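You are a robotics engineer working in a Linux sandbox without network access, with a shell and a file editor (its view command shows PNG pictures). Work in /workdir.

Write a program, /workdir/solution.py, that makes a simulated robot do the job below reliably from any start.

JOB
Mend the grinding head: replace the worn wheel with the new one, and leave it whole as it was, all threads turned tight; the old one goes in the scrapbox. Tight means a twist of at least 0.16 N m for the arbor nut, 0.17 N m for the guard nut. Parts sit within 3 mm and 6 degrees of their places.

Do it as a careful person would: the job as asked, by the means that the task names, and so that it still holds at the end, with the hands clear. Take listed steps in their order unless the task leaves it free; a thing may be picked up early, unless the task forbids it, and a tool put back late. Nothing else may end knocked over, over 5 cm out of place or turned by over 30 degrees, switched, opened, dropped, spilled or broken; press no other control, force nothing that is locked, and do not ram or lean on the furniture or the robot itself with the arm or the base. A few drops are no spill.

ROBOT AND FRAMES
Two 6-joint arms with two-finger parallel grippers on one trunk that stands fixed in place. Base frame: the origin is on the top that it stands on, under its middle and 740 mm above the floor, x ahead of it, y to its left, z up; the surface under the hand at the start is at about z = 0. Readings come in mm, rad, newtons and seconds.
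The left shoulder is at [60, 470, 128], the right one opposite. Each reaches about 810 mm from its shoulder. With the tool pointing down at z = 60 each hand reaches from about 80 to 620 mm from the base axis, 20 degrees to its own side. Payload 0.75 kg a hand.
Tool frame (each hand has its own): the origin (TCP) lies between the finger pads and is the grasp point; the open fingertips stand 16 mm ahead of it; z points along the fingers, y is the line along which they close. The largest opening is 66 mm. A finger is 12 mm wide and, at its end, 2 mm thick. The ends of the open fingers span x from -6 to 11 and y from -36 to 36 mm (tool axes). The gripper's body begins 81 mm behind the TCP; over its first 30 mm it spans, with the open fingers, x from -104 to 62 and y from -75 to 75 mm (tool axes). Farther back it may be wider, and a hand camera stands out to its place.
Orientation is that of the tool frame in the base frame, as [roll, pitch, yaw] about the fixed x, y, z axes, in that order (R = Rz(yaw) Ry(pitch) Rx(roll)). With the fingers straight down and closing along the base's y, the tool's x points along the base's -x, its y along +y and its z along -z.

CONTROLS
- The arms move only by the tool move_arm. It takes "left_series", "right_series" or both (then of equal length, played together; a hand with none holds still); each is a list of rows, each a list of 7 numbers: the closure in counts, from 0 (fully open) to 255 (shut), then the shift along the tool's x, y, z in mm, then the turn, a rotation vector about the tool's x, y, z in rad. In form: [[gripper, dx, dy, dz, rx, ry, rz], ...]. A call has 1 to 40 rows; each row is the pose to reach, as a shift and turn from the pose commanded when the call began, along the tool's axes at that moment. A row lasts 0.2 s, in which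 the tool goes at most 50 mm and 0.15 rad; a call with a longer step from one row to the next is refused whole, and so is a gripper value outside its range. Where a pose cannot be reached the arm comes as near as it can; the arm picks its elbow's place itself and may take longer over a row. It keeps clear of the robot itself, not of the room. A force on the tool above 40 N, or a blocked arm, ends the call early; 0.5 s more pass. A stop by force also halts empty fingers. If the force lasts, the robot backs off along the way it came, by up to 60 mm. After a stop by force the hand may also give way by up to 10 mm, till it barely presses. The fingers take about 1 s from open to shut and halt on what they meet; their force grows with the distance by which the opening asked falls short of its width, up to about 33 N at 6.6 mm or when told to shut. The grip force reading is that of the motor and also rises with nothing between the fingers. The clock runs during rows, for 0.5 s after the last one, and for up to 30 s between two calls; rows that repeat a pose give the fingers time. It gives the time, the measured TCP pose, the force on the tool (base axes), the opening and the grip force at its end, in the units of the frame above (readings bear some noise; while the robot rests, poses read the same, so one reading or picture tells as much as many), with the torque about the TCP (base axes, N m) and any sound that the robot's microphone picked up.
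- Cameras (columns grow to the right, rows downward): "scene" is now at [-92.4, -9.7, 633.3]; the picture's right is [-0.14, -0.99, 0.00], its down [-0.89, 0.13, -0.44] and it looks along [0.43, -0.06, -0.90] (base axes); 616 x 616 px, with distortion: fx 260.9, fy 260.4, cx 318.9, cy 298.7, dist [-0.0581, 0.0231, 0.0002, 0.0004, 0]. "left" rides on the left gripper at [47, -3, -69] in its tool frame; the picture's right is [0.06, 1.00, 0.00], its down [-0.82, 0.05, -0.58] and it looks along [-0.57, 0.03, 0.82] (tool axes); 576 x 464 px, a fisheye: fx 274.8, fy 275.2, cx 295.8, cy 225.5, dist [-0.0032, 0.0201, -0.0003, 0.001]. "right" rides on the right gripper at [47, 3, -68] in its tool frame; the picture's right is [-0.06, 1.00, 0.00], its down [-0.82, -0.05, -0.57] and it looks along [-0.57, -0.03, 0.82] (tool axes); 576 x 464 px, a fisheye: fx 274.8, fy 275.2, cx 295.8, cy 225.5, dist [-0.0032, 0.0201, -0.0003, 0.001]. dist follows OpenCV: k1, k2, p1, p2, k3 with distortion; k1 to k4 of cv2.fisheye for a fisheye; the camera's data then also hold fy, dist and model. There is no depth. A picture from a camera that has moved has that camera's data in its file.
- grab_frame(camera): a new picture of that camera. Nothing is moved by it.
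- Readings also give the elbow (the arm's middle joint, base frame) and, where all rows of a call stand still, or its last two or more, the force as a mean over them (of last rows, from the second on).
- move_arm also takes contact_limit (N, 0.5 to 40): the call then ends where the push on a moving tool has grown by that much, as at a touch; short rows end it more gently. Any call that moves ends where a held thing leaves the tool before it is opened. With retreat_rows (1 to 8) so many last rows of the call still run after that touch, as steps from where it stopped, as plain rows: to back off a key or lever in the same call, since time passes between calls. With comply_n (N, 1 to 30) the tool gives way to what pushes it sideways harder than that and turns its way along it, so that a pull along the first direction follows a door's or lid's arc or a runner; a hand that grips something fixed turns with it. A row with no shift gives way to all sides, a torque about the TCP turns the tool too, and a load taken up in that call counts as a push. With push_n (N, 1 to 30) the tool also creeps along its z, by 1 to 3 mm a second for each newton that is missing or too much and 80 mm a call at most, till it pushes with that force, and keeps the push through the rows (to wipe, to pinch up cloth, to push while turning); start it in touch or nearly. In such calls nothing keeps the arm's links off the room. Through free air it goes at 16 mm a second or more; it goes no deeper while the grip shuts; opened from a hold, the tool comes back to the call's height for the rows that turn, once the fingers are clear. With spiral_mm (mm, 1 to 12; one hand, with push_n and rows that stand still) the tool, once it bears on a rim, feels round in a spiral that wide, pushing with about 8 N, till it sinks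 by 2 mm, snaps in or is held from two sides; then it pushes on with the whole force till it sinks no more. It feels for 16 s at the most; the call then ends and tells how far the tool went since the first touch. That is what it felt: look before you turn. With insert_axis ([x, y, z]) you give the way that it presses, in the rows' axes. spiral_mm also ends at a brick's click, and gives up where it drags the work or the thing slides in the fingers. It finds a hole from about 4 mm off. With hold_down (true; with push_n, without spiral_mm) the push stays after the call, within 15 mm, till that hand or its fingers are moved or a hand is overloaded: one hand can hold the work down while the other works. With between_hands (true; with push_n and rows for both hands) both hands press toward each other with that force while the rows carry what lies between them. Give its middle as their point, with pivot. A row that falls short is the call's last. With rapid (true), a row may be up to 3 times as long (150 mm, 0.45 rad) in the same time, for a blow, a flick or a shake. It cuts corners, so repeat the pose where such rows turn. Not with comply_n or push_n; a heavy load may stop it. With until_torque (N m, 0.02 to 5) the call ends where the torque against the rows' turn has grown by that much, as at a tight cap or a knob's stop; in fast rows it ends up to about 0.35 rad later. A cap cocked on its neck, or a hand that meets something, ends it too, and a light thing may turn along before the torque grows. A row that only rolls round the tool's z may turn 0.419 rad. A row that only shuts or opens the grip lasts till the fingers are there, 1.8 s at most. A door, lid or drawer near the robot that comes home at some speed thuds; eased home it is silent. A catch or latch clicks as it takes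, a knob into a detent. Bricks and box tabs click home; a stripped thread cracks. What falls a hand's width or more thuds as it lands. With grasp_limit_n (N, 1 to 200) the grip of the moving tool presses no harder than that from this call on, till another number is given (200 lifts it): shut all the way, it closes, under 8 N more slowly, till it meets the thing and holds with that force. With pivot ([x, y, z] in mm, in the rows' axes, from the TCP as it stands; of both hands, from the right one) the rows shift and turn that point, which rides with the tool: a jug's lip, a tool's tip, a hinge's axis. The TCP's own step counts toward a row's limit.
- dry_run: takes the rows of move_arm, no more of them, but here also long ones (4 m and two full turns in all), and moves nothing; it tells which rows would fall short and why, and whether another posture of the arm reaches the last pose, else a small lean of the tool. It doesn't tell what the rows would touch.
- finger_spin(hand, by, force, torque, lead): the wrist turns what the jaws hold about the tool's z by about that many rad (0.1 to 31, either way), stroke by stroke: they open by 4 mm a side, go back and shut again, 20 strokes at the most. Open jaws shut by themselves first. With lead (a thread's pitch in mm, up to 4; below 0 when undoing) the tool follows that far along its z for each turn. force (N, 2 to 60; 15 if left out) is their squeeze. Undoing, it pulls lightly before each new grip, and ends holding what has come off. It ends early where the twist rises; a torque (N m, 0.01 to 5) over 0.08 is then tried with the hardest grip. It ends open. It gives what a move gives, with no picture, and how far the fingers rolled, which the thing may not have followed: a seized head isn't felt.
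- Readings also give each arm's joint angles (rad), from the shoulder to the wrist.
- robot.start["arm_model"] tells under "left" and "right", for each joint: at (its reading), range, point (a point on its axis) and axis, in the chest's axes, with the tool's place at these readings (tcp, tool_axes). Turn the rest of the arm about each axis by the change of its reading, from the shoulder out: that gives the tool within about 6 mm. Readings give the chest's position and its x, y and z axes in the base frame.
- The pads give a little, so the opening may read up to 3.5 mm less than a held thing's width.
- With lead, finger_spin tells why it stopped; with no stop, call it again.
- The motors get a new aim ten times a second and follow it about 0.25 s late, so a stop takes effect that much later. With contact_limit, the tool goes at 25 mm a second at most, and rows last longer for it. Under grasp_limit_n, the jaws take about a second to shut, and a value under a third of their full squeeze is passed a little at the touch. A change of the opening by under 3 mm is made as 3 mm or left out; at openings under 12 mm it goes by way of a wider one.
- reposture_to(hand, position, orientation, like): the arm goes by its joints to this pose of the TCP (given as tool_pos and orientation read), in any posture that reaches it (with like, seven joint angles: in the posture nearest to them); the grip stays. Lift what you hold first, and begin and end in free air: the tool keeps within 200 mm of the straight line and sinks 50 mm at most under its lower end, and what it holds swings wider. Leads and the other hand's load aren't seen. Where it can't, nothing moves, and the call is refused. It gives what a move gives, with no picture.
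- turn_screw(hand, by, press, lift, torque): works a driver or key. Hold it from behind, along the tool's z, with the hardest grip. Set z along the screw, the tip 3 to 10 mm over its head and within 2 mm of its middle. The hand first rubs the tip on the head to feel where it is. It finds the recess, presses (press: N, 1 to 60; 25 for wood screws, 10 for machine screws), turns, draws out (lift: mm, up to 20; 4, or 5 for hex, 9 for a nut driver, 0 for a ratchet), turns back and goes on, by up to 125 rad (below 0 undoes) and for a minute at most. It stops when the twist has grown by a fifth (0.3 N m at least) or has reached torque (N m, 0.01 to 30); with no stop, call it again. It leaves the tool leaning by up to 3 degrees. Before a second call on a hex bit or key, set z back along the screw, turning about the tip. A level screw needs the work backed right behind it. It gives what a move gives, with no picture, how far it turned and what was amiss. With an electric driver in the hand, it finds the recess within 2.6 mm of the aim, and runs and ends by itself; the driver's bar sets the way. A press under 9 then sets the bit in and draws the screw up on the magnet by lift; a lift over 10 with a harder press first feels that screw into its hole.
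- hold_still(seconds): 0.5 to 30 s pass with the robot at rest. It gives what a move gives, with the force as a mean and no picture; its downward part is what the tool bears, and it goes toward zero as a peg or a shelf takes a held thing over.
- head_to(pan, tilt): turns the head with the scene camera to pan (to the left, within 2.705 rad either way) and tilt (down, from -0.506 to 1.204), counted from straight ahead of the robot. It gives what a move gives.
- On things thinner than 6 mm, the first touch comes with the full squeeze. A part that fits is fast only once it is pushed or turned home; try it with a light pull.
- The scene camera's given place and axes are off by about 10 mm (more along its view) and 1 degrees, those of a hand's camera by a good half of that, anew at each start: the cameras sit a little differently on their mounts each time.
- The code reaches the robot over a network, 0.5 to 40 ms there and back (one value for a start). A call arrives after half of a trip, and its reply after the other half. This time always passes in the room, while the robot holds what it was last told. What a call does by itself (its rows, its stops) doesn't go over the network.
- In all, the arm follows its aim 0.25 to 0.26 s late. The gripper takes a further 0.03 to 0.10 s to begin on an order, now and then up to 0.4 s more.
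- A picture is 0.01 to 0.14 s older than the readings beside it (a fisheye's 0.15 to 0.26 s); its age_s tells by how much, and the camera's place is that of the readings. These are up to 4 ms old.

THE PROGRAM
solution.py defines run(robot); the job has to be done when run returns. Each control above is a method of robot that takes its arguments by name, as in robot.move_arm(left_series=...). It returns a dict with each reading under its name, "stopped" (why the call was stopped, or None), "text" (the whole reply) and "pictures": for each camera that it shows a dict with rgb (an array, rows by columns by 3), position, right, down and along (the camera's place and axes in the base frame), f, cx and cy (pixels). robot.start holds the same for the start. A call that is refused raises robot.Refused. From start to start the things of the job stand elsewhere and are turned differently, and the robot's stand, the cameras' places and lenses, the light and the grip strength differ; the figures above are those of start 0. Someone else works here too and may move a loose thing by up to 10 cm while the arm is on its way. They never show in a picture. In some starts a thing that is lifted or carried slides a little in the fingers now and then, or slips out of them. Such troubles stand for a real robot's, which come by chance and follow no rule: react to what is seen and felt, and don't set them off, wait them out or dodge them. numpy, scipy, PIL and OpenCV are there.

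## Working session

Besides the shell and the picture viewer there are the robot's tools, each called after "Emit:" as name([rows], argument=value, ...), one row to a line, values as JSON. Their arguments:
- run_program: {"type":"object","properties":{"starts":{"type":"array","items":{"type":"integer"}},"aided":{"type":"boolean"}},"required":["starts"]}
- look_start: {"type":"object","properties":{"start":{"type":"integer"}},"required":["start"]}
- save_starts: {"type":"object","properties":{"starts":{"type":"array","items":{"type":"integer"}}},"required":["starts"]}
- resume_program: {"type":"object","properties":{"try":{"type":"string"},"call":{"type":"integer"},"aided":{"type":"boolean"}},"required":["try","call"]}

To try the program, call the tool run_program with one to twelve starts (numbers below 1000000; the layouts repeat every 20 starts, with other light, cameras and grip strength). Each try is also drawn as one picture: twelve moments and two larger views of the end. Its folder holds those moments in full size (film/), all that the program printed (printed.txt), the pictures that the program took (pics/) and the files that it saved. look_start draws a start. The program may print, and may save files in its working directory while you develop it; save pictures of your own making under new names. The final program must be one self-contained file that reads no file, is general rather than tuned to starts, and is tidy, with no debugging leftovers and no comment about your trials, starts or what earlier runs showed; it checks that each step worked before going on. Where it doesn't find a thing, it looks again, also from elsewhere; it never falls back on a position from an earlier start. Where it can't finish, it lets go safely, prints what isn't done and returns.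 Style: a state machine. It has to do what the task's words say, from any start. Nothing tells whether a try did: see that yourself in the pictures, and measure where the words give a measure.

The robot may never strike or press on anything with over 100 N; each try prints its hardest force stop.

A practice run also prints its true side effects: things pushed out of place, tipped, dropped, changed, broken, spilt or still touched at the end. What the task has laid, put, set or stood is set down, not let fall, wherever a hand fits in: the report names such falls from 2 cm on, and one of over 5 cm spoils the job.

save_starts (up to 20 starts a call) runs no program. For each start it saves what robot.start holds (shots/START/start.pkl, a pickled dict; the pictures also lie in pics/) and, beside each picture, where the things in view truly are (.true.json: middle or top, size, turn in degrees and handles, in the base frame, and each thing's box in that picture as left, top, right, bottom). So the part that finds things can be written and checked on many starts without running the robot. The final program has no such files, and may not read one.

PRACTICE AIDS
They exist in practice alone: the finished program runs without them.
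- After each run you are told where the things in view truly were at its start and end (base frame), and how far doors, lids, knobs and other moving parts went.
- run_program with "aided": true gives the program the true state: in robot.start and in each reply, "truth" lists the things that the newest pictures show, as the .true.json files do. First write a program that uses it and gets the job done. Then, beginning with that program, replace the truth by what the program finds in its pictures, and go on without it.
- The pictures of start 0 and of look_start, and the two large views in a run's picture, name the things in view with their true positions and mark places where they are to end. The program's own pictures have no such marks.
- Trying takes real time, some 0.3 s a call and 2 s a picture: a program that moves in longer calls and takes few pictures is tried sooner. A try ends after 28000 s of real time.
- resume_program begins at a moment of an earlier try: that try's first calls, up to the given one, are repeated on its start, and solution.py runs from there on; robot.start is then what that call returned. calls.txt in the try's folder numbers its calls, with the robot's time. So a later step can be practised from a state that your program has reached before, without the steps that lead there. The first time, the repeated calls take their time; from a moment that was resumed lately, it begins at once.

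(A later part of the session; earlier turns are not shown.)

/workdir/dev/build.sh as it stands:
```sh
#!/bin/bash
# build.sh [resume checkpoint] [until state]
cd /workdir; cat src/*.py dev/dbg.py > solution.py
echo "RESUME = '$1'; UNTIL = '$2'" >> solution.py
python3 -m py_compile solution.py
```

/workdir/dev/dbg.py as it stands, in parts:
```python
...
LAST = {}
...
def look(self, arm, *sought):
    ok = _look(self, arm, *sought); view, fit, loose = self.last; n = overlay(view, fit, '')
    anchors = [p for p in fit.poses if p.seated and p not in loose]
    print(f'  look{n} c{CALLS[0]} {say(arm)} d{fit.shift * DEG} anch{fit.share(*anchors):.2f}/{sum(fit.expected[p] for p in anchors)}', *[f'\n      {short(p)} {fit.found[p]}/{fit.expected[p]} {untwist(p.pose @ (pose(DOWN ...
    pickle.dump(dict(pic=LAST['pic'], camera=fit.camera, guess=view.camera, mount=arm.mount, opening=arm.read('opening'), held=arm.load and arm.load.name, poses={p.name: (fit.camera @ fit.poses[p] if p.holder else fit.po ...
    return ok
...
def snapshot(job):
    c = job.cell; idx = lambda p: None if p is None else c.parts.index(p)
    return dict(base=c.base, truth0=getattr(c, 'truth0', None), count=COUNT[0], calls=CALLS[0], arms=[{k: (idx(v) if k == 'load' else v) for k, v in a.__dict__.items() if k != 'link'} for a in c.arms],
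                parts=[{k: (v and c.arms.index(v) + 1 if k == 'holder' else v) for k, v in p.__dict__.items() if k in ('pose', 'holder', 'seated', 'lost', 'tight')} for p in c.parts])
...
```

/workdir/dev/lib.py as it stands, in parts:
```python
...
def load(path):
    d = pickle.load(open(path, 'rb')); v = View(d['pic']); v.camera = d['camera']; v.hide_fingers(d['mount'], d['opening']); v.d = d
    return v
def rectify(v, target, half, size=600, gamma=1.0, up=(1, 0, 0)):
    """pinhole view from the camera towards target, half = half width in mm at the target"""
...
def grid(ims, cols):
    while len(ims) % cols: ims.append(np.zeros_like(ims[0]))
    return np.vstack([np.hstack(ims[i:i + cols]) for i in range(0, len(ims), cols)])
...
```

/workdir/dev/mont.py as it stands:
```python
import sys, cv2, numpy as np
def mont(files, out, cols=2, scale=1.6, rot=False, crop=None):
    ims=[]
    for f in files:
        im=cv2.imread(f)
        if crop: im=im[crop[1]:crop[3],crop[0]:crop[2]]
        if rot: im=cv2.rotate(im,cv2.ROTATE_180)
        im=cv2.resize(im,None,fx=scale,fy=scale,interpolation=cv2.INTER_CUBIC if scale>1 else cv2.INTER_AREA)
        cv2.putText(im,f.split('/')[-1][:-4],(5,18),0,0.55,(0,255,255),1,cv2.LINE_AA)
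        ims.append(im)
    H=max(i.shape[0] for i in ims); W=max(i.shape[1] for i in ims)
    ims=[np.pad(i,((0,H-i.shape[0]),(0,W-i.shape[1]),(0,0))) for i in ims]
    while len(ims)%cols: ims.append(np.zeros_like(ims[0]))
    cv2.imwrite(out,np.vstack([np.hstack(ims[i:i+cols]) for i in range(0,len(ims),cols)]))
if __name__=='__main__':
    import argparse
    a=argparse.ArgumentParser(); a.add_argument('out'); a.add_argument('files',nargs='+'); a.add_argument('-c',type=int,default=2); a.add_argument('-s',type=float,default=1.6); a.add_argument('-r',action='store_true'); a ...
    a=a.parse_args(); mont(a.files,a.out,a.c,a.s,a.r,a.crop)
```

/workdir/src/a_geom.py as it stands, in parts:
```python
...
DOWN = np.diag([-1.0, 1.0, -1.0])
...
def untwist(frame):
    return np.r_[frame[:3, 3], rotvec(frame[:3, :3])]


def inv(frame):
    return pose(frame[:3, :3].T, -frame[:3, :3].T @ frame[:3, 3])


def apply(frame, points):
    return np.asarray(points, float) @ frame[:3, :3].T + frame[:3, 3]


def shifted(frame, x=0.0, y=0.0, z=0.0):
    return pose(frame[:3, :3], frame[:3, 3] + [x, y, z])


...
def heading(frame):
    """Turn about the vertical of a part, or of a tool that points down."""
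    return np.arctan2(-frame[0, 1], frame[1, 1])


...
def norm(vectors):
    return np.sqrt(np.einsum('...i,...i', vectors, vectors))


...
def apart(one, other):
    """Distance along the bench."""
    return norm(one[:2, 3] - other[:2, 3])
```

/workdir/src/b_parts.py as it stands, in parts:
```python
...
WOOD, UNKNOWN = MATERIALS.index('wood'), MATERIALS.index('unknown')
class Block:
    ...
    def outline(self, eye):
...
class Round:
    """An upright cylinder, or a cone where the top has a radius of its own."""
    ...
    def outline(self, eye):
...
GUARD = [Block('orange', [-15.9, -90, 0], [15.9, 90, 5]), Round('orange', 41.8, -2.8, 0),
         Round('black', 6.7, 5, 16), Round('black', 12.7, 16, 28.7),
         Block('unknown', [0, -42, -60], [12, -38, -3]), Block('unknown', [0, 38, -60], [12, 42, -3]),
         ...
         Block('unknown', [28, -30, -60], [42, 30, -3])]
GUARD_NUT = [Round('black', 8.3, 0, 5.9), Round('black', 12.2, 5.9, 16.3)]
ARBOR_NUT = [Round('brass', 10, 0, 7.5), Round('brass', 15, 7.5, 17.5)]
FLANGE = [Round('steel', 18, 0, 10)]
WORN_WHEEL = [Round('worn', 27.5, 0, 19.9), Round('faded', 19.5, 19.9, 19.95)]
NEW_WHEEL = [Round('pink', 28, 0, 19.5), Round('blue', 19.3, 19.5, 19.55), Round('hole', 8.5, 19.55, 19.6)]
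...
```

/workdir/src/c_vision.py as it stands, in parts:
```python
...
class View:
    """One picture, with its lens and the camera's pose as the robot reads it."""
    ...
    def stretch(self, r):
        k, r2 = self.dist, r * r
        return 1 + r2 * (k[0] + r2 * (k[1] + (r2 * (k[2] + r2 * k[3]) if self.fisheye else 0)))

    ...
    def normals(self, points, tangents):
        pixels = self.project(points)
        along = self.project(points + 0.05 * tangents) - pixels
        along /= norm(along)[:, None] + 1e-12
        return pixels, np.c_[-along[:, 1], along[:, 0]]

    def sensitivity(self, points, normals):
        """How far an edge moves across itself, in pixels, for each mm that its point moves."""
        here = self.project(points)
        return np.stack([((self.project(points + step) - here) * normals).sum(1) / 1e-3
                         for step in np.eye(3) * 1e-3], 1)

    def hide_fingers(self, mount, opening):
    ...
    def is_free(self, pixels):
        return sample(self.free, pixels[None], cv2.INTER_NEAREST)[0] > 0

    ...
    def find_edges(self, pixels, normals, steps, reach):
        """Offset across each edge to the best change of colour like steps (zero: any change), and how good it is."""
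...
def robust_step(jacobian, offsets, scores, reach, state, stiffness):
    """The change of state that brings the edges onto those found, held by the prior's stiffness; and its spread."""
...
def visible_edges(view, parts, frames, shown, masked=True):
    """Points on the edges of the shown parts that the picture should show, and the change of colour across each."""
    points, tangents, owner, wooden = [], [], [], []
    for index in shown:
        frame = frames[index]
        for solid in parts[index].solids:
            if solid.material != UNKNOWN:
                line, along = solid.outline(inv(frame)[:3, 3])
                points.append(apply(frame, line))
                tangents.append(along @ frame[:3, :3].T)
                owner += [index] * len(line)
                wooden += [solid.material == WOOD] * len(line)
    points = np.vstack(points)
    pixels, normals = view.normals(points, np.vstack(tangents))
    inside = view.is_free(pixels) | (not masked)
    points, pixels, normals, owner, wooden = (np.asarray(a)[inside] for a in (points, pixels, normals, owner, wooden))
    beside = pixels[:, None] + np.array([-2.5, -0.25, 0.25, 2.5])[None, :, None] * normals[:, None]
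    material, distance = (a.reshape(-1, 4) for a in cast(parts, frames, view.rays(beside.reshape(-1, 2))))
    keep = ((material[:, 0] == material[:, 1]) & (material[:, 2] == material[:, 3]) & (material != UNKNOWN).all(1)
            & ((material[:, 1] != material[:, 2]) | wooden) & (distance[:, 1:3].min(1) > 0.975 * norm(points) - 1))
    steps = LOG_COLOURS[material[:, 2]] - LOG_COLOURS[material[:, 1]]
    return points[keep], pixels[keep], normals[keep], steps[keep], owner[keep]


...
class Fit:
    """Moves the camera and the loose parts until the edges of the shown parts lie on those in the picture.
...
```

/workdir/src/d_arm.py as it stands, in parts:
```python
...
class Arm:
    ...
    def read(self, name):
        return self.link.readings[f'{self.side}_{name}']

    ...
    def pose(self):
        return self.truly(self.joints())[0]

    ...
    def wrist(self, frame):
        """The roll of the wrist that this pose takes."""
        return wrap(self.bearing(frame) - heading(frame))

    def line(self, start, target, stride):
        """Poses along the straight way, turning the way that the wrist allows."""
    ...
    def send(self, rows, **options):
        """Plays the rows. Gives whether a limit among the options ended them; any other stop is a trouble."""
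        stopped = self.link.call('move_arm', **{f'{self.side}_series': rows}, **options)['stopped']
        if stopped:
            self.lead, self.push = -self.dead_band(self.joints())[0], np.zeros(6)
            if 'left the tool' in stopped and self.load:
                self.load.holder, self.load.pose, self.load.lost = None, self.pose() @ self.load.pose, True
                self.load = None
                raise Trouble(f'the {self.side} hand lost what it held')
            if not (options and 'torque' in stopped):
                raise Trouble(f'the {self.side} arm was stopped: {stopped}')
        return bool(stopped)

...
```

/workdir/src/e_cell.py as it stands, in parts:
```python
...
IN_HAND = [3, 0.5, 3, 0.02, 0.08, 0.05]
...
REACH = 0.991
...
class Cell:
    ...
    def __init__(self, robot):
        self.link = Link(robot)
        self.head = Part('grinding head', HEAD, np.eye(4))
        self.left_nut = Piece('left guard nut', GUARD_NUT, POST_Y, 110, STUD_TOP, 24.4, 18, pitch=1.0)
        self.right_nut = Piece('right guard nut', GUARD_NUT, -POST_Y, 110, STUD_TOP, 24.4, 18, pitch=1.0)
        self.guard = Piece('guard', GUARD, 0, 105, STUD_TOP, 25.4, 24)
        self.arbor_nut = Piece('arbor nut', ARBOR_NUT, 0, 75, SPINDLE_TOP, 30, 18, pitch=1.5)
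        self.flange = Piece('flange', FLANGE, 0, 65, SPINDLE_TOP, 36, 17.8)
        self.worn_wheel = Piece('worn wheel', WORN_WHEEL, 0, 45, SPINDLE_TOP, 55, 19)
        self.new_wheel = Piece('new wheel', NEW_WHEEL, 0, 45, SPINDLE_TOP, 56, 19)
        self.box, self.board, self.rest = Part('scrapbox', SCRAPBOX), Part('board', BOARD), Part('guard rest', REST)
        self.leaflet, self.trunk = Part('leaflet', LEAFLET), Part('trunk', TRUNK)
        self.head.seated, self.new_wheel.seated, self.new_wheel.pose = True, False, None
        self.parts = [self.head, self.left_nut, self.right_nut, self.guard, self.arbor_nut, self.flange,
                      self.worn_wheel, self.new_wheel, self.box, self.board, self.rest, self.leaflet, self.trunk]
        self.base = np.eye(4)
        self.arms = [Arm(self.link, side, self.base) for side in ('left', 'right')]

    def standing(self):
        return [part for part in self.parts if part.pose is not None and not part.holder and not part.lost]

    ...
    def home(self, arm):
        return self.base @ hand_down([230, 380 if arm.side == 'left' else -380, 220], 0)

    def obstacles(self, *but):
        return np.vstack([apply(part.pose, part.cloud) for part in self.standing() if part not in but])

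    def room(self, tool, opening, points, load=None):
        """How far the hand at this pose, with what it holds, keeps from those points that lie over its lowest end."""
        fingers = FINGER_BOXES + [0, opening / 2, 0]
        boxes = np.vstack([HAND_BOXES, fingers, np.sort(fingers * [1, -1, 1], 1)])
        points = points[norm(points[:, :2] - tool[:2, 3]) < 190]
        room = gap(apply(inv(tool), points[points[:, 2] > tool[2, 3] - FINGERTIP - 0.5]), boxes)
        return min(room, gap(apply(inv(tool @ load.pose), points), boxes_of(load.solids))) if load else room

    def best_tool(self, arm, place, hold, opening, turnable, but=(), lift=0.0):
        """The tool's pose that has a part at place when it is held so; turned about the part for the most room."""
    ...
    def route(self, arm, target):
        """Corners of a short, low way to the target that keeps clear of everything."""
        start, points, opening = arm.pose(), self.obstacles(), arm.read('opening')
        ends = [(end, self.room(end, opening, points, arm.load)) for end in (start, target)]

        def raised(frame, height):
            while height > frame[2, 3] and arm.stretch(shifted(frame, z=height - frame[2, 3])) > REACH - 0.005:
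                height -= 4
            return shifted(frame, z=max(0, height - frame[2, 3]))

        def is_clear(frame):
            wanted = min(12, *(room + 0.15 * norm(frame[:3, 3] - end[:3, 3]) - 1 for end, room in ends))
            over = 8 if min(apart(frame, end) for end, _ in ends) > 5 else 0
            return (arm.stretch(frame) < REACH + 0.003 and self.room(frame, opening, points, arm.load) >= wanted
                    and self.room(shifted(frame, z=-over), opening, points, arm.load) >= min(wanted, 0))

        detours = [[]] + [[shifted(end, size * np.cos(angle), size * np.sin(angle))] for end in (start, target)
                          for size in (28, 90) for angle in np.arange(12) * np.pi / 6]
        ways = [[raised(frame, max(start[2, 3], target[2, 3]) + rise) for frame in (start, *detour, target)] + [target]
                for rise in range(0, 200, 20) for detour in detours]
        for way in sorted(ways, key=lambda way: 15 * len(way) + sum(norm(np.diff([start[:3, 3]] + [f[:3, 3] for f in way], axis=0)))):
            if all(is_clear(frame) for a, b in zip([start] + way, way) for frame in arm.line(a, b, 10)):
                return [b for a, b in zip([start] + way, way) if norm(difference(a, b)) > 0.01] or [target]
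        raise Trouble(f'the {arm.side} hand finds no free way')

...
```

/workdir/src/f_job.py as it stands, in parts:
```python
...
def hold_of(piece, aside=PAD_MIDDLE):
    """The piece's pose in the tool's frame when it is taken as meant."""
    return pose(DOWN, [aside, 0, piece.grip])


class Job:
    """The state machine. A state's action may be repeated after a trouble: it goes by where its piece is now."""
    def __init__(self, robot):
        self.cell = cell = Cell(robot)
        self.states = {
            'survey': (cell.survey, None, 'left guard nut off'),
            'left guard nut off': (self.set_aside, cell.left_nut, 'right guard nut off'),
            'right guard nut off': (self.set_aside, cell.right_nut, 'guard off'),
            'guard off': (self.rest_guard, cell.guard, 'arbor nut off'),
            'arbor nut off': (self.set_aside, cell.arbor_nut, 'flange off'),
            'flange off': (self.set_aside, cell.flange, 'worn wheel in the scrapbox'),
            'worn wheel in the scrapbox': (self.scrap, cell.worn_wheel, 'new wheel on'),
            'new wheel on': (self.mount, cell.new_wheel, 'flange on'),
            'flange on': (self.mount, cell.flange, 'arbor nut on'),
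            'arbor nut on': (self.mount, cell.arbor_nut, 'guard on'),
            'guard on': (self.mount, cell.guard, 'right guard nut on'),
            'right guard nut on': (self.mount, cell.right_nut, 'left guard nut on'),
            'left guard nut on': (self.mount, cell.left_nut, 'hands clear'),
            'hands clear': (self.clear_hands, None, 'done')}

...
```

View /workdir/view/a.png

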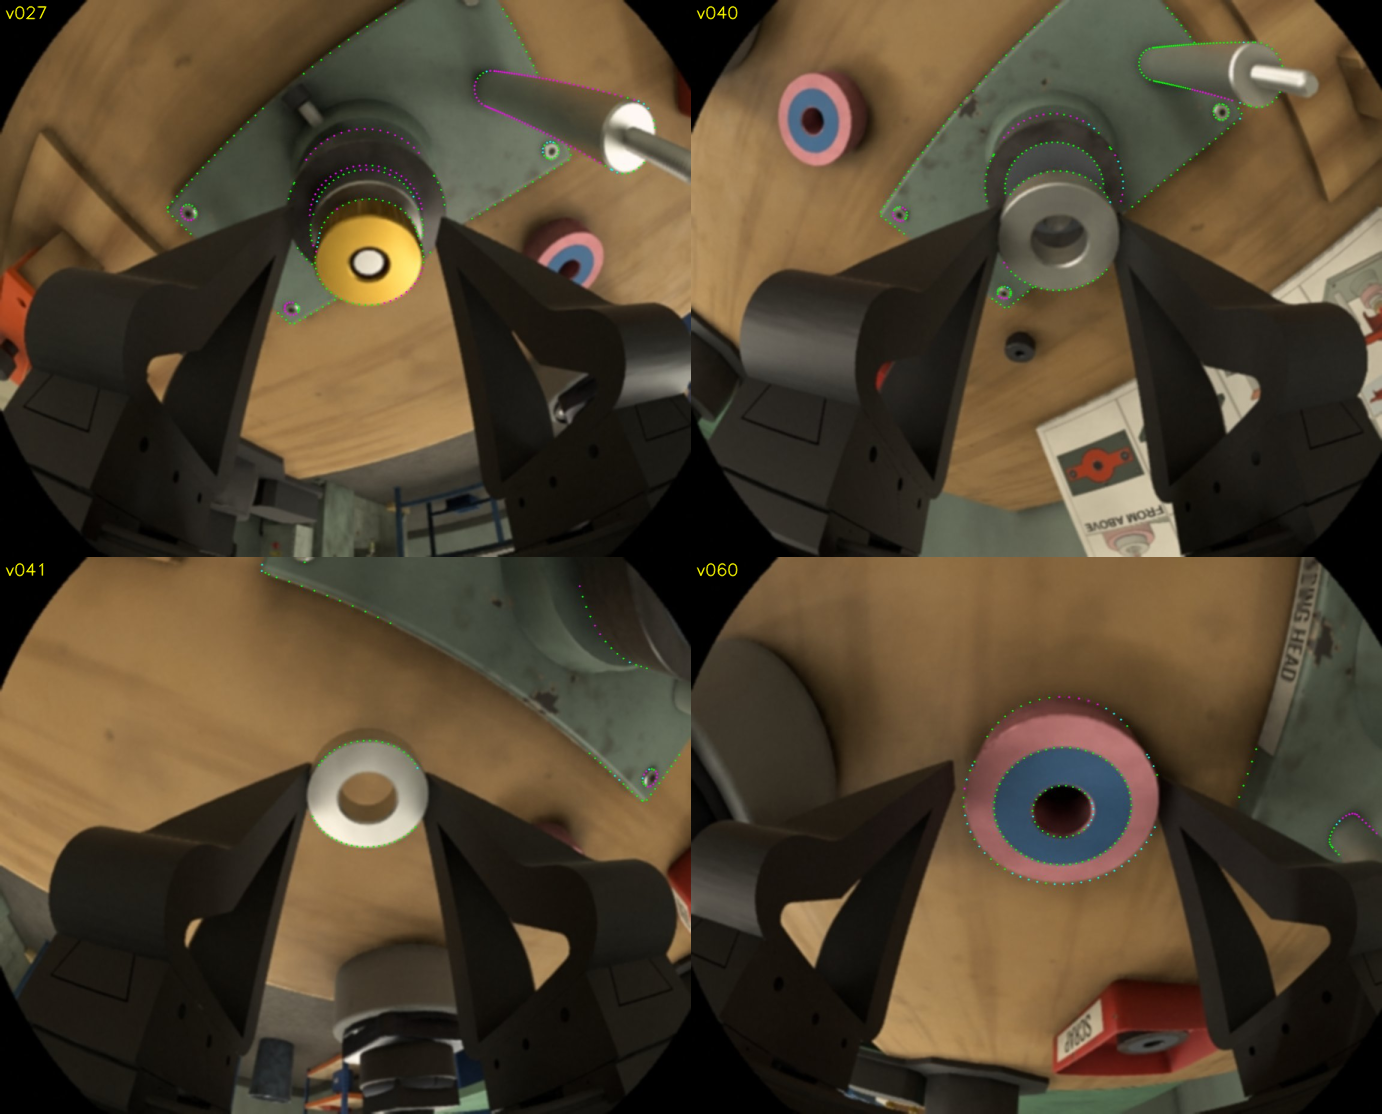

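```bash
cd /workdir; for d in runs/003_* runs/010_* runs/009_* runs/011_*; do echo $d $(ls -l --time-style=full-iso $d/pics | awk 'NR==2{print $7}') $(ls -lt --time-style=full-iso $d | awk 'NR==2{print $7,$9}') $(ls -ltr --time-style=full-iso $d | awk 'NR==2{print $7,$9}') $(wc -l < $d/calls.txt); done; tail -3 runs/010_start0/printed.txt; tail -3 runs/010_start7/printed.txt; ls runs/011_start0/pics | head; ls runs/011_start0/film; nproc; free -g
```

```text
runs/003_start0 00:00:00.000000000 11:13:40.181584415 film 00:00:00.000000000 film.png 231
runs/003_start11 00:00:00.000000000 11:13:36.501584280 film 00:00:00.000000000 film.png 231
runs/003_start15 00:00:00.000000000 11:13:45.225584599 film 00:00:00.000000000 film.png 231
runs/010_start0 00:00:00.000000000 12:33:10.593758769 film 00:00:00.000000000 film.png 157
runs/010_start7 00:00:00.000000000 12:33:10.745758775 film 00:00:00.000000000 film.png 157
runs/009_start0 00:00:00.000000000 12:29:03.957749755 film 00:00:00.000000000 film.png 303
runs/011_start0 00:00:00.000000000 13:02:26.201822935 film 00:00:00.000000000 film.png 310
000_left.json
000_left.png
000_right.json
000_right.png
000_scene.json
000_scene.png
003_left.json
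003_left.png
007_right.json
007_right.png
00_0s.png
01_32s.png
02_59s.png
03_95s.png
04_119s.png
05_152s.png
06_195s.png
07_256s.png
08_315s.png
09_439s.png
10_551s.png
11_655s.png
2
               total        used        free      shared  buff/cache   available
Mem:               3           0           3           0           0           3
Swap:              0           0           0
```

```bash
cd /workdir; cat > dev/held.py <<'E'
import sys; sys.path.insert(0,'dev')
from lib import *
run=sys.argv[1]; ims=[]
for n in sys.argv[2:]:
    v=load(f'{run}/v{int(n):03d}.pkl'); d=v.d; P=d['poses'][d['held']]
    top={'flange':10,'arbor nut':17.5,'guard':28.7}.get(d['held'],16.3 if 'nut' in d['held'] else 19.5)
    im,proj,ray=rectify(v,apply(P,[0,0,top*0.6]),36 if 'wheel' in d['held'] else 24,340,0.7,up=v.camera[:3,1]*-1)
    cv2.putText(im,n,(5,15),0,0.5,(0,255,255),1); ims.append(im)
cv2.imwrite('view/a.png',grid(ims,4))
E
python3 dev/held.py runs/011_start0 5 7 14 15 32 34 39 41 46 48 20 22
```

```text
(no output)
```

View /workdir/view/a.png

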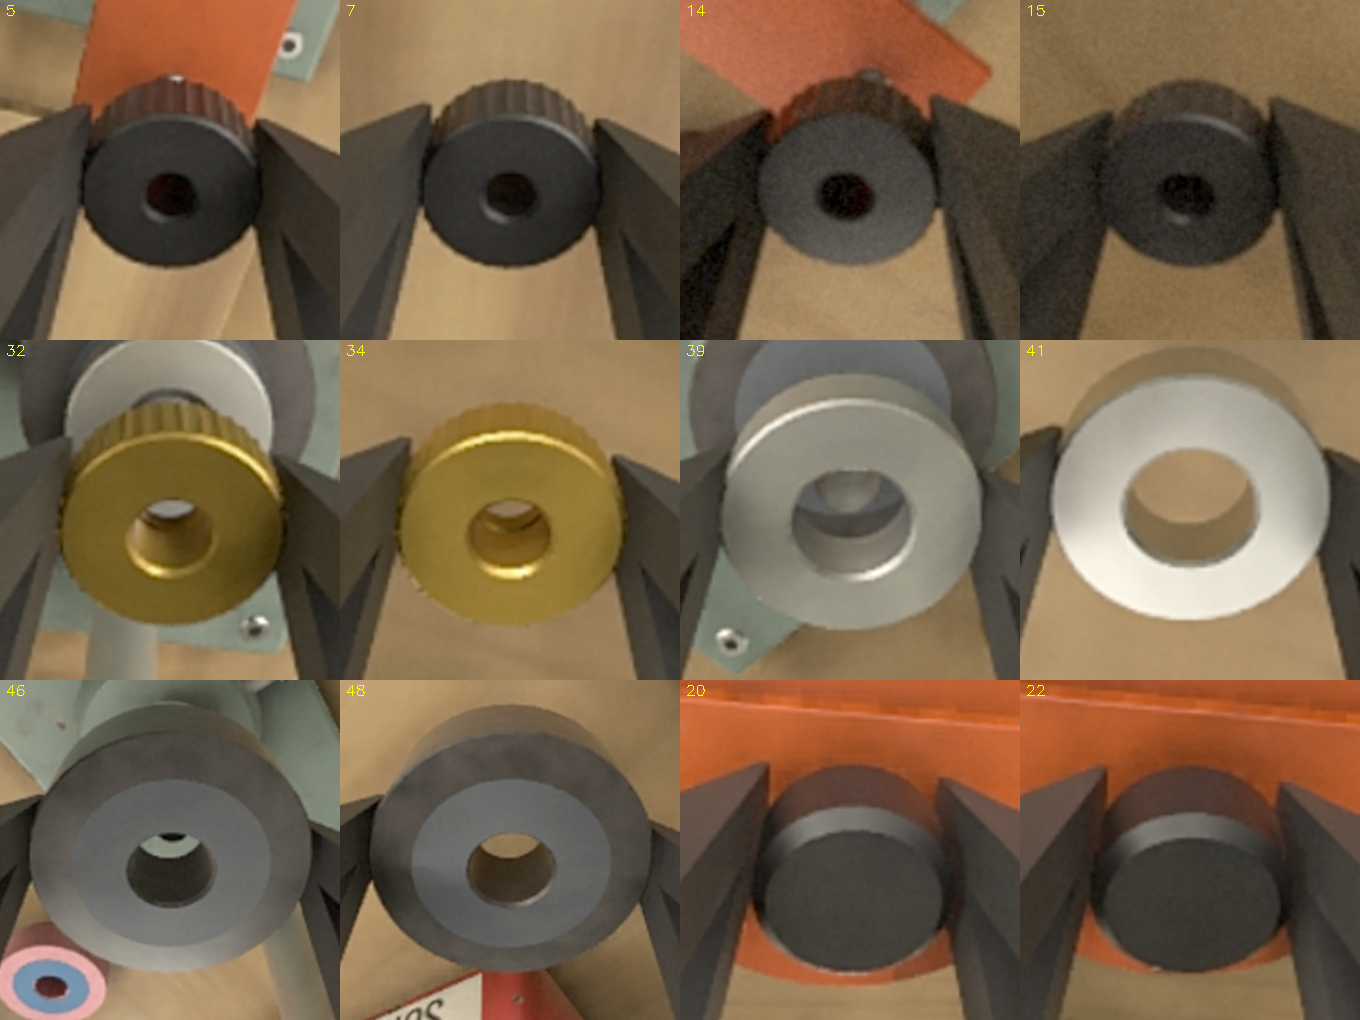

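```bash
cd /workdir; cat > dev/off.py <<'E'
"""offline cell from a checkpoint"""
import glob, pickle, sys, time
exec(''.join(open(f).read() for f in sorted(glob.glob('/workdir/src/[a-z]_*.py'))))
np.set_printoptions(precision=2, suppress=True, linewidth=200)
class Fake:
    Refused = KeyError
    def __init__(s, start): s.start = start
def from_ck(path):
    d = pickle.load(open(path, 'rb')); st = pickle.load(open('/workdir/shots/0/start.pkl', 'rb')); st['arm_model'] = d['arm_model']; st.update(d.get('readings', {}))
    job = Job(Fake(st)); c = job.cell; c.base = d['base']
    for a, k in zip(c.arms, d['arms']):
        a.__dict__.update(k); a.load = None if k['load'] is None else c.parts[k['load']]
        if 'readings' not in d: a.joints = (lambda j: lambda: j)(a.seen_at.copy())
    for p, k in zip(c.parts, d['parts']): p.__dict__.update(k); p.holder = c.arms[k['holder'] - 1] if k['holder'] else None
    return job, c
E
cat > dev/t3.py <<'E'
import sys; sys.path.insert(0,'dev')
from off import *
job,c=from_ck('runs/011_start0/ck306.pkl'); arm=c.arms[0]; piece=c.new_wheel
start=c.home(arm); arm.pose=lambda: start
tool=c.best_tool(arm, piece.pose, hold_of(piece), 66, True, [piece], 40)
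print(untwist(tool), np.degrees(heading(tool)), np.degrees(arm.wrist(tool)), arm.stretch(tool))
pts=c.obstacles()
for z in (0,10,20,40,60,80,100,140): print(z, c.room(shifted(tool,z=z),66,pts), [(p.name,round(c.room(shifted(tool,z=z),66,apply(p.pose,p.cloud)),1)) for p in c.standing() if c.room(shifted(tool,z=z),66,apply(p.pose,p.cloud))<30])
E
python3 dev/t3.py
```

```text
[-128.85  -73.95   18.96   -2.22   -2.22   -0.  ] -90.00001986356402 7.952157751389727 0.8079750308056156
0 4.99462958759473 [('grinding head', np.float64(19.3)), ('new wheel', np.float64(5.0)), ('trunk', np.float64(9.6))]
10 4.99532791346671 [('grinding head', np.float64(20.3)), ('new wheel', np.float64(5.0)), ('trunk', np.float64(9.6))]
20 9.59923107571214 [('trunk', np.float64(9.6))]
40 9.599532314323568 [('trunk', np.float64(9.6))]
60 9.599285846368758 [('trunk', np.float64(9.6))]
80 9.599587084980186 [('trunk', np.float64(9.6))]
100 9.599340617025376 [('trunk', np.float64(9.6))]
140 9.601038507380792 [('trunk', np.float64(9.6))]
```

```bash
cd /workdir; cat >> dev/t3.py <<'E'
target=shifted(tool,z=40)
print('start',untwist(start),c.room(start,66,pts), arm.stretch(start), np.degrees(arm.wrist(start)))
for way in ([shifted(target,90,0,120),shifted(target,0,0,120),target],):
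    for a,b in zip([start]+way,way):
        print([ (round(c.room(f,66,pts)),round(c.room(shifted(f,z=-8),66,pts))) for f in arm.line(a,b,10)])
t=time.time()
try: print([untwist(f) for f in c.route(arm,target)])
except Trouble as e: print(e)
print(time.time()-t)
E
python3 dev/t3.py | tail -8; python3 dev/mont.py view/a.png runs/011_start0/film/10_551s.png runs/011_start0/film/11_655s.png -c 2 -s 0.8
```

```text
100 9.599340617025376 [('trunk', np.float64(9.6))]
140 9.601038507380792 [('trunk', np.float64(9.6))]
start [-32.09 313.44 220.     0.01  -3.14  -0.  ] 100.0 0.5687722683043674 -29.22516709648191
[(100, 100), (100, 100), (100, 100), (100, 100), (100, 100), (100, 100), (100, 100), (100, 100), (100, 100), (100, 100), (100, 100), (100, 100), (100, 100), (100, 100), (100, 100), (100, 100), (100, 100), (100, 100), (100, 100), (100, 100), (100, 100), (100, 100), (100, 100), (100, 100), (100, 100), (100, 100), (100, 100), (100, 100), (100, 100), (100, 100), (100, 100), (100, 100), (100, 100), (100, 100), (100, 100), (100, 100), (100, 100), (100, 100), (100, 100)]
[(90, 90), (80, 80), (70, 70), (60, 60), (50, 50), (40, 40), (30, 30), (20, 20), (10, 10)]
[(10, 10), (10, 10), (10, 10), (10, 10), (10, 10), (10, 10), (10, 10), (10, 10), (10, 10), (10, 10), (10, 10), (10, 10)]
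the left hand finds no free way
21.84124517440796
```

View /workdir/view/a.png

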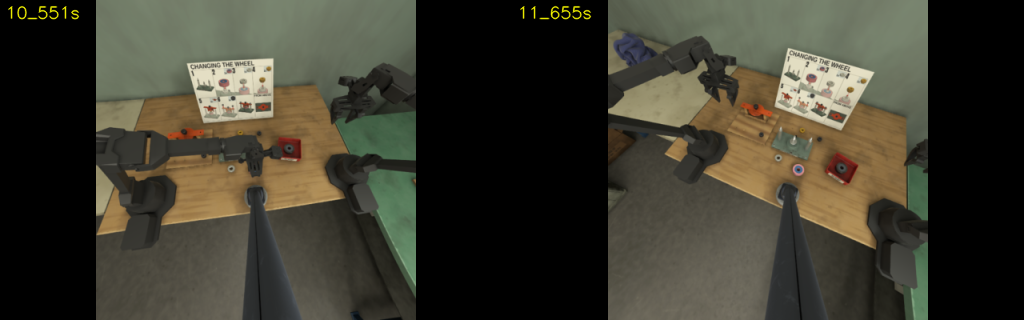

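```bash
cd /workdir; python3 - <<'E'
import re
def sub(f,a,b,n=1):
    s=open(f).read(); assert a in s,(f,a); open(f,'w').write(s.replace(a,b,n))
sub('src/e_cell.py','''        def is_clear(frame):
            wanted = min(12, *(room + 0.15 * norm(frame[:3, 3] - end[:3, 3]) - 1 for end, room in ends))
            over = 8 if min(apart(frame, end) for end, _ in ends) > 5 else 0
            return (arm.stretch(frame) < REACH + 0.003 and self.room(frame, opening, points, arm.load) >= wanted
                    and self.room(shifted(frame, z=-over), opening, points, arm.load) >= min(wanted, 0))
''','''        def is_clear(frame):
            wanted = min(12, *(room + 0.4 * apart(frame, end) - 1.5 for end, room in ends))
            over = 8 if min(apart(frame, end) for end, _ in ends) > 5 else 0
            return (arm.stretch(frame) < REACH + 0.003 and self.room(frame, opening, points, arm.load) >= wanted
                    and self.room(shifted(frame, z=-over), opening, points, arm.load) >= min(wanted, 0))

        def is_open(a, b, known={}):
            key = a.tobytes() + b.tobytes()
            if key not in known:
                frames = arm.line(a, b, 10)
                known[key] = all(map(is_clear, frames[::-5])) and all(map(is_clear, frames))
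            return known[key]
''')
sub('src/e_cell.py','''            if all(is_clear(frame) for a, b in zip([start] + way, way) for frame in arm.line(a, b, 10)):''',
'''            if is_open(start, way[0]) and all(is_open(a, b) for a, b in zip(way[-2::-1], way[:0:-1])):''')
sub('src/e_cell.py',"STUD_TOP, 24.4, 18, pitch","STUD_TOP, 24.4, 20, pitch",2)
sub('src/e_cell.py',"SPINDLE_TOP, 30, 18, pitch","SPINDLE_TOP, 30, 21, pitch")
sub('src/b_parts.py',"Round('black', 12.2, 5.9, 16.3)]","Round('black', 12.2, 5.9, 16.3), Round('black', 3.7, 16.3, 16.31)]")
sub('src/b_parts.py',"Round('brass', 15, 7.5, 17.5)]","Round('brass', 15, 7.5, 17.5), Round('brass', 5.8, 17.5, 17.51)]")
sub('src/b_parts.py',"FLANGE = [Round('steel', 18, 0, 10)]","FLANGE = [Round('steel', 18, 0, 10), Round('steel', 8.8, 10, 10.01)]")
sub('src/b_parts.py',"Round('faded', 19.5, 19.9, 19.95)]","Round('faded', 19.5, 19.9, 19.95), Round('faded', 8.6, 19.95, 19.96)]")
sub('src/c_vision.py','''                wooden += [solid.material == WOOD] * len(line)
''','''                crease += list((solid.material == WOOD) | (line[:, 2] > parts[index].top - 0.2) & masked)
''')
s=open('src/c_vision.py').read().replace('wooden','crease'); open('src/c_vision.py','w').write(s)
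sub('src/d_arm.py',"if not (options and 'torque' in stopped):","if not options:")
sub('dev/dbg.py',"pickle.dump(dict(pic=LAST['pic'],","pickle.dump(dict(pic=LAST['pic'], truth=LAST.get('truth'), truth0=getattr(self, 'truth0', None), tool=arm.pose(), side=arm.side, sought=[p.name for p in sought], seated=[p.name for p in self.parts if p.seated],")
sub('dev/dbg.py',"return dict(base=c.base,","return dict(readings={k: v for k, v in c.link.readings.items() if k not in ('pictures', 'text')}, base=c.base,")
E
grep -n "crease" src/c_vision.py; python3 dev/t3.py | tail -2
```

```text
158:    points, tangents, owner, crease = [], [], [], []
167:                crease += list((solid.material == WOOD) | (line[:, 2] > parts[index].top - 0.2) & masked)
171:    points, pixels, normals, owner, crease = (np.asarray(a)[inside] for a in (points, pixels, normals, owner, crease))
175:            & ((material[:, 1] != material[:, 2]) | crease) & (distance[:, 1:3].min(1) > 0.975 * norm(points) - 1))
[array([-128.85,  -73.95,  220.  ,   -2.22,   -2.22,   -0.  ]), array([-128.85,  -73.95,   58.96,   -2.22,   -2.22,   -0.  ])]
0.23674607276916504
```

```bash
cd /workdir; python3 - <<'E'
def sub(f,a,b,n=1):
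    s=open(f).read(); assert a in s,(f,a); open(f,'w').write(s.replace(a,b,n))
sub('src/b_parts.py',"Round('black', 12.7, 16, 28.7),","Round('black', 12.7, 16, 27), Round('black', 12.7, 27, 29, top_radius=10.8),")
E
cat > dev/t4.py <<'E'
import sys; sys.path.insert(0,'dev')
from off import *
job,c=from_ck('runs/011_start0/ck306.pkl'); P={p.name:p for p in c.parts}
ims=[]
for n in (5,6,7,8,14,15,16,32,33,34,35,39,40,41,42,46,48,20,22):
    d=pickle.load(open(f'runs/011_start0/v{n:03d}.pkl','rb')); v=View(d['pic']); v.camera=d['camera']; v.hide_fingers(d['mount'],d['opening'])
    held=P[d['held']]; poses={P[k]:p for k,p in d['poses'].items()}
    old=d['mount']@inv(d['camera'])@poses[held]
    z={'flange':17.1}.get(held.name,old[2,3]); x={'flange':2.5}.get(held.name,old[0,3])
    poses[held]=inv(d['mount'])@pose(DOWN,[x,0,z])
    f=Fit(v,poses,[held],{held:IN_HAND},np.eye(6)*1e-8,(12,8,5,3),held)
    D=pose(DOWN,[0,0,0]); S=[1,1,1,57.3,57.3,57.3]
    print(n,held.name,'old',untwist(old@D)*S,'new',untwist(d['mount']@f.poses[held]@D)*S,f.found[held],f.expected[held])
    im=cv2.resize(np.uint8(255*(v.image/255)**0.7)[150:310,216:376,::-1],None,fx=2,fy=2,interpolation=cv2.INTER_CUBIC)
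    for p,o,w in zip(*f.marks): cv2.circle(im,tuple(int(q) for q in (p-[216,150]+.5)*32-8),16,(0,255,0) if abs(o)<1.3 and w>.3 else (255,255,0) if w>.3 else (255,0,255),-1,cv2.LINE_AA,4)
    if n in (5,14,15,32,39,41,46,22): ims.append(im)
cv2.imwrite('view/a.png',np.vstack([np.hstack(ims[:4]),np.hstack(ims[4:])]))
E
python3 dev/t4.py
```

```text
5 left guard nut old [ 0.67  0.14 22.43 -0.59 -0.81  0.  ] new [ 0.91  0.06 22.41 -0.12  0.78 -0.  ] 43 46
6 left guard nut old [ 0.59  0.16 22.48 -0.57 -1.16  0.  ] new [ 0.92  0.06 22.4  -0.19  0.77 -0.  ] 43 45
7 left guard nut old [ 0.51  0.17 22.55 -0.56 -1.18  0.  ] new [ 0.88  0.08 22.4  -0.26  0.6  -0.  ] 45 47
8 left guard nut old [ 0.54  0.17 22.5  -0.56 -1.25  0.  ] new [ 0.95  0.07 22.35 -0.26  0.72 -0.  ] 44 47
14 right guard nut old [ 1.09 -0.17 20.77 -0.22  5.39  0.02] new [ 0.98 -0.05 20.47 -0.34  2.34 -0.  ] 33 45
15 right guard nut old [ 1.03 -0.11 20.54 -0.21  2.34  0.02] new [ 0.57 -0.1  20.76 -0.17  0.34  0.  ] 44 47
16 right guard nut old [ 0.94 -0.16 20.62 -0.26  1.97  0.02] new [ 0.51 -0.12 20.95 -0.13  0.41  0.  ] 43 47
32 arbor nut old [ 1.26  0.16 20.58 -1.25 -0.13 -0.  ] new [ 1.15 -0.05 20.6   0.05 -0.85 -0.  ] 54 65
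33 arbor nut old [ 1.32  0.16 20.56 -1.21  0.18 -0.  ] new [ 1.09 -0.05 20.66  0.1  -0.93 -0.  ] 56 65
34 arbor nut old [ 1.3   0.32 20.67 -1.11  0.17 -0.  ] new [ 0.94  0.06 20.93 -0.19 -1.09 -0.  ] 62 65
35 arbor nut old [ 1.62  0.15 20.09 -1.17  0.56 -0.01] new [ 1.32 -0.05 20.23  0.08 -0.78 -0.  ] 53 65
39 flange old [ 2.48 -0.03 17.11 -0.14 -0.46  0.  ] new [ 2.47 -0.01 17.14 -0.11 -0.68 -0.  ] 62 84
40 flange old [ 2.48 -0.03 17.11 -0.12 -0.69  0.  ] new [ 2.56 -0.02 16.97 -0.04 -0.52 -0.  ] 68 86
41 flange old [-1.89  0.63 21.53  0.41  8.05 -0.01] new [ 1.78  0.07 17.94  0.05 -0.07  0.  ] 67 87
42 flange old [-2.17  0.65 21.89  0.72  8.16 -0.03] new [ 1.69  0.03 18.04 -0.02  0.14  0.  ] 66 87
46 worn wheel old [ 1.96 -0.04 19.5   0.11  0.82 -0.  ] new [ 1.98 -0.1  19.34  0.05  0.73  0.  ] 87 144
48 worn wheel old [ 1.85 -0.06 19.59  0.26  0.49  0.04] new [ 1.86 -0.03 19.54  0.13  0.44  0.  ] 133 142
20 guard old [ 0.33 -0.14 23.92 -0.13 -0.08 -0.14] new [ 0.3  -0.18 23.38 -0.16  0.88  0.01] 136 156
22 guard old [ 1.05  0.02 25.76 -0.05  2.99  0.27] new [ 1.12 -0.12 25.4  -0.12  4.31  0.24] 109 160
```

View /workdir/view/a.png

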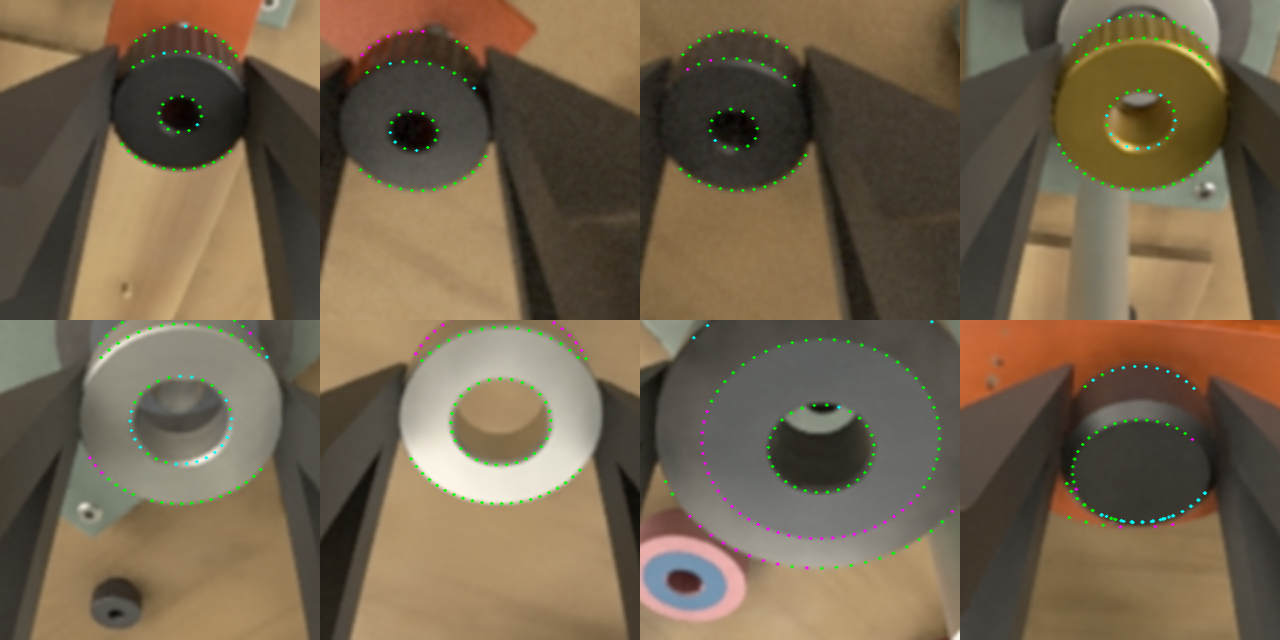

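```bash
cd /workdir; cat > dev/t5.py <<'E'
import sys; sys.path.insert(0,'dev')
from off import *
job,c=from_ck('runs/011_start0/ck306.pkl'); P={p.name:p for p in c.parts}; g=c.guard
data=[]
for n in (18,19,20,21,22,24,25):
    d=pickle.load(open(f'runs/011_start0/v{n:03d}.pkl','rb')); v=View(d['pic']); v.camera=d['camera']; v.hide_fingers(d['mount'],d['opening'])
    data.append((v,inv(d['camera'])@d['poses']['guard']))
def edges(v,F,solid):
    pts,tan=solid.outline(inv(F)[:3,3]); return pts,tan
for name,r,z,sel in (('top face',10.8,29,lambda p:p[:,0]<9),('near chamfer',12.7,27,lambda p:p[:,0]<-5),('near bottom',12.7,16,lambda p:p[:,0]<-5),('far',12.7,28,lambda p:p[:,0]>7)):
  print(name)
  for v,F in data:
    a=np.linspace(0,2*np.pi,40,endpoint=False); p=np.c_[r*np.cos(a),r*np.sin(a),0*a+z]; t=np.c_[-np.sin(a),np.cos(a),0*a]; k=sel(p); p,t=p[k],t[k]
    q=apply(F,p); px,nm=v.normals(q,t@F[:3,:3].T); o,s=v.find_edges(px,nm,np.zeros((len(p),3)),4); s=s*v.is_free(px)
    m=v.sensitivity(q,nm)@F[:3,:3]; J=np.c_[(m[:,:2]*p[:,:2]).sum(1)/r,m[:,2]]
    print('   ',robust_step(J,o,s,4,np.zeros(2),np.diag([1/(2 if name=='top face' else .01)**2,1/9.]))[0]+[r,z], s.sum().round(1))
E
python3 dev/t5.py
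```

```text
top face
    [10.73 29.92] 14.6
    [10.96 30.61] 22.2
    [10.93 30.52] 23.8
    [10.9  30.47] 23.0
    [10.91 30.59] 20.7
    [10.91 30.58] 17.8
    [10.56 29.79] 14.1
near chamfer
    [12.7  27.48] 15.0
    [12.7  27.84] 15.0
    [12.7  27.84] 9.0
    [12.7  27.86] 9.0
    [12.7  28.01] 8.8
    [12.7  27.97] 8.9
    [12.7  27.85] 14.9
near bottom
    [12.7  15.75] 15.0
    [12.7  15.96] 15.0
    [12.7  15.96] 12.0
    [12.7  15.98] 12.0
    [12.7  15.89] 12.0
    [12.7  15.91] 12.0
    [12.7  15.85] 15.0
far
    [12.7  28.64] 13.0
    [12.7  28.28] 13.0
    [12.7  28.27] 13.0
    [12.7  28.25] 13.0
    [12.7  28.52] 13.0
    [12.7  28.49] 13.0
    [12.7  28.68] 13.0
```

```bash
cd /workdir; sed -i "s/Round('black', 12.7, 16, 27), Round('black', 12.7, 27, 29, top_radius=10.8),/Round('black', 12.7, 16, 28), Round('black', 12.7, 28, 30.3, top_radius=10.8),/" src/b_parts.py; python3 dev/t4.py | tail -2; dev/build.sh
```

```text
20 guard old [ 0.33 -0.14 23.92 -0.13 -0.08 -0.14] new [ 0.3  -0.15 23.74 -0.13 -0.18 -0.02] 152 155
22 guard old [ 1.05  0.02 25.76 -0.05  2.99  0.27] new [ 1.05 -0.08 25.55 -0.15  3.03  0.24] 130 145
```

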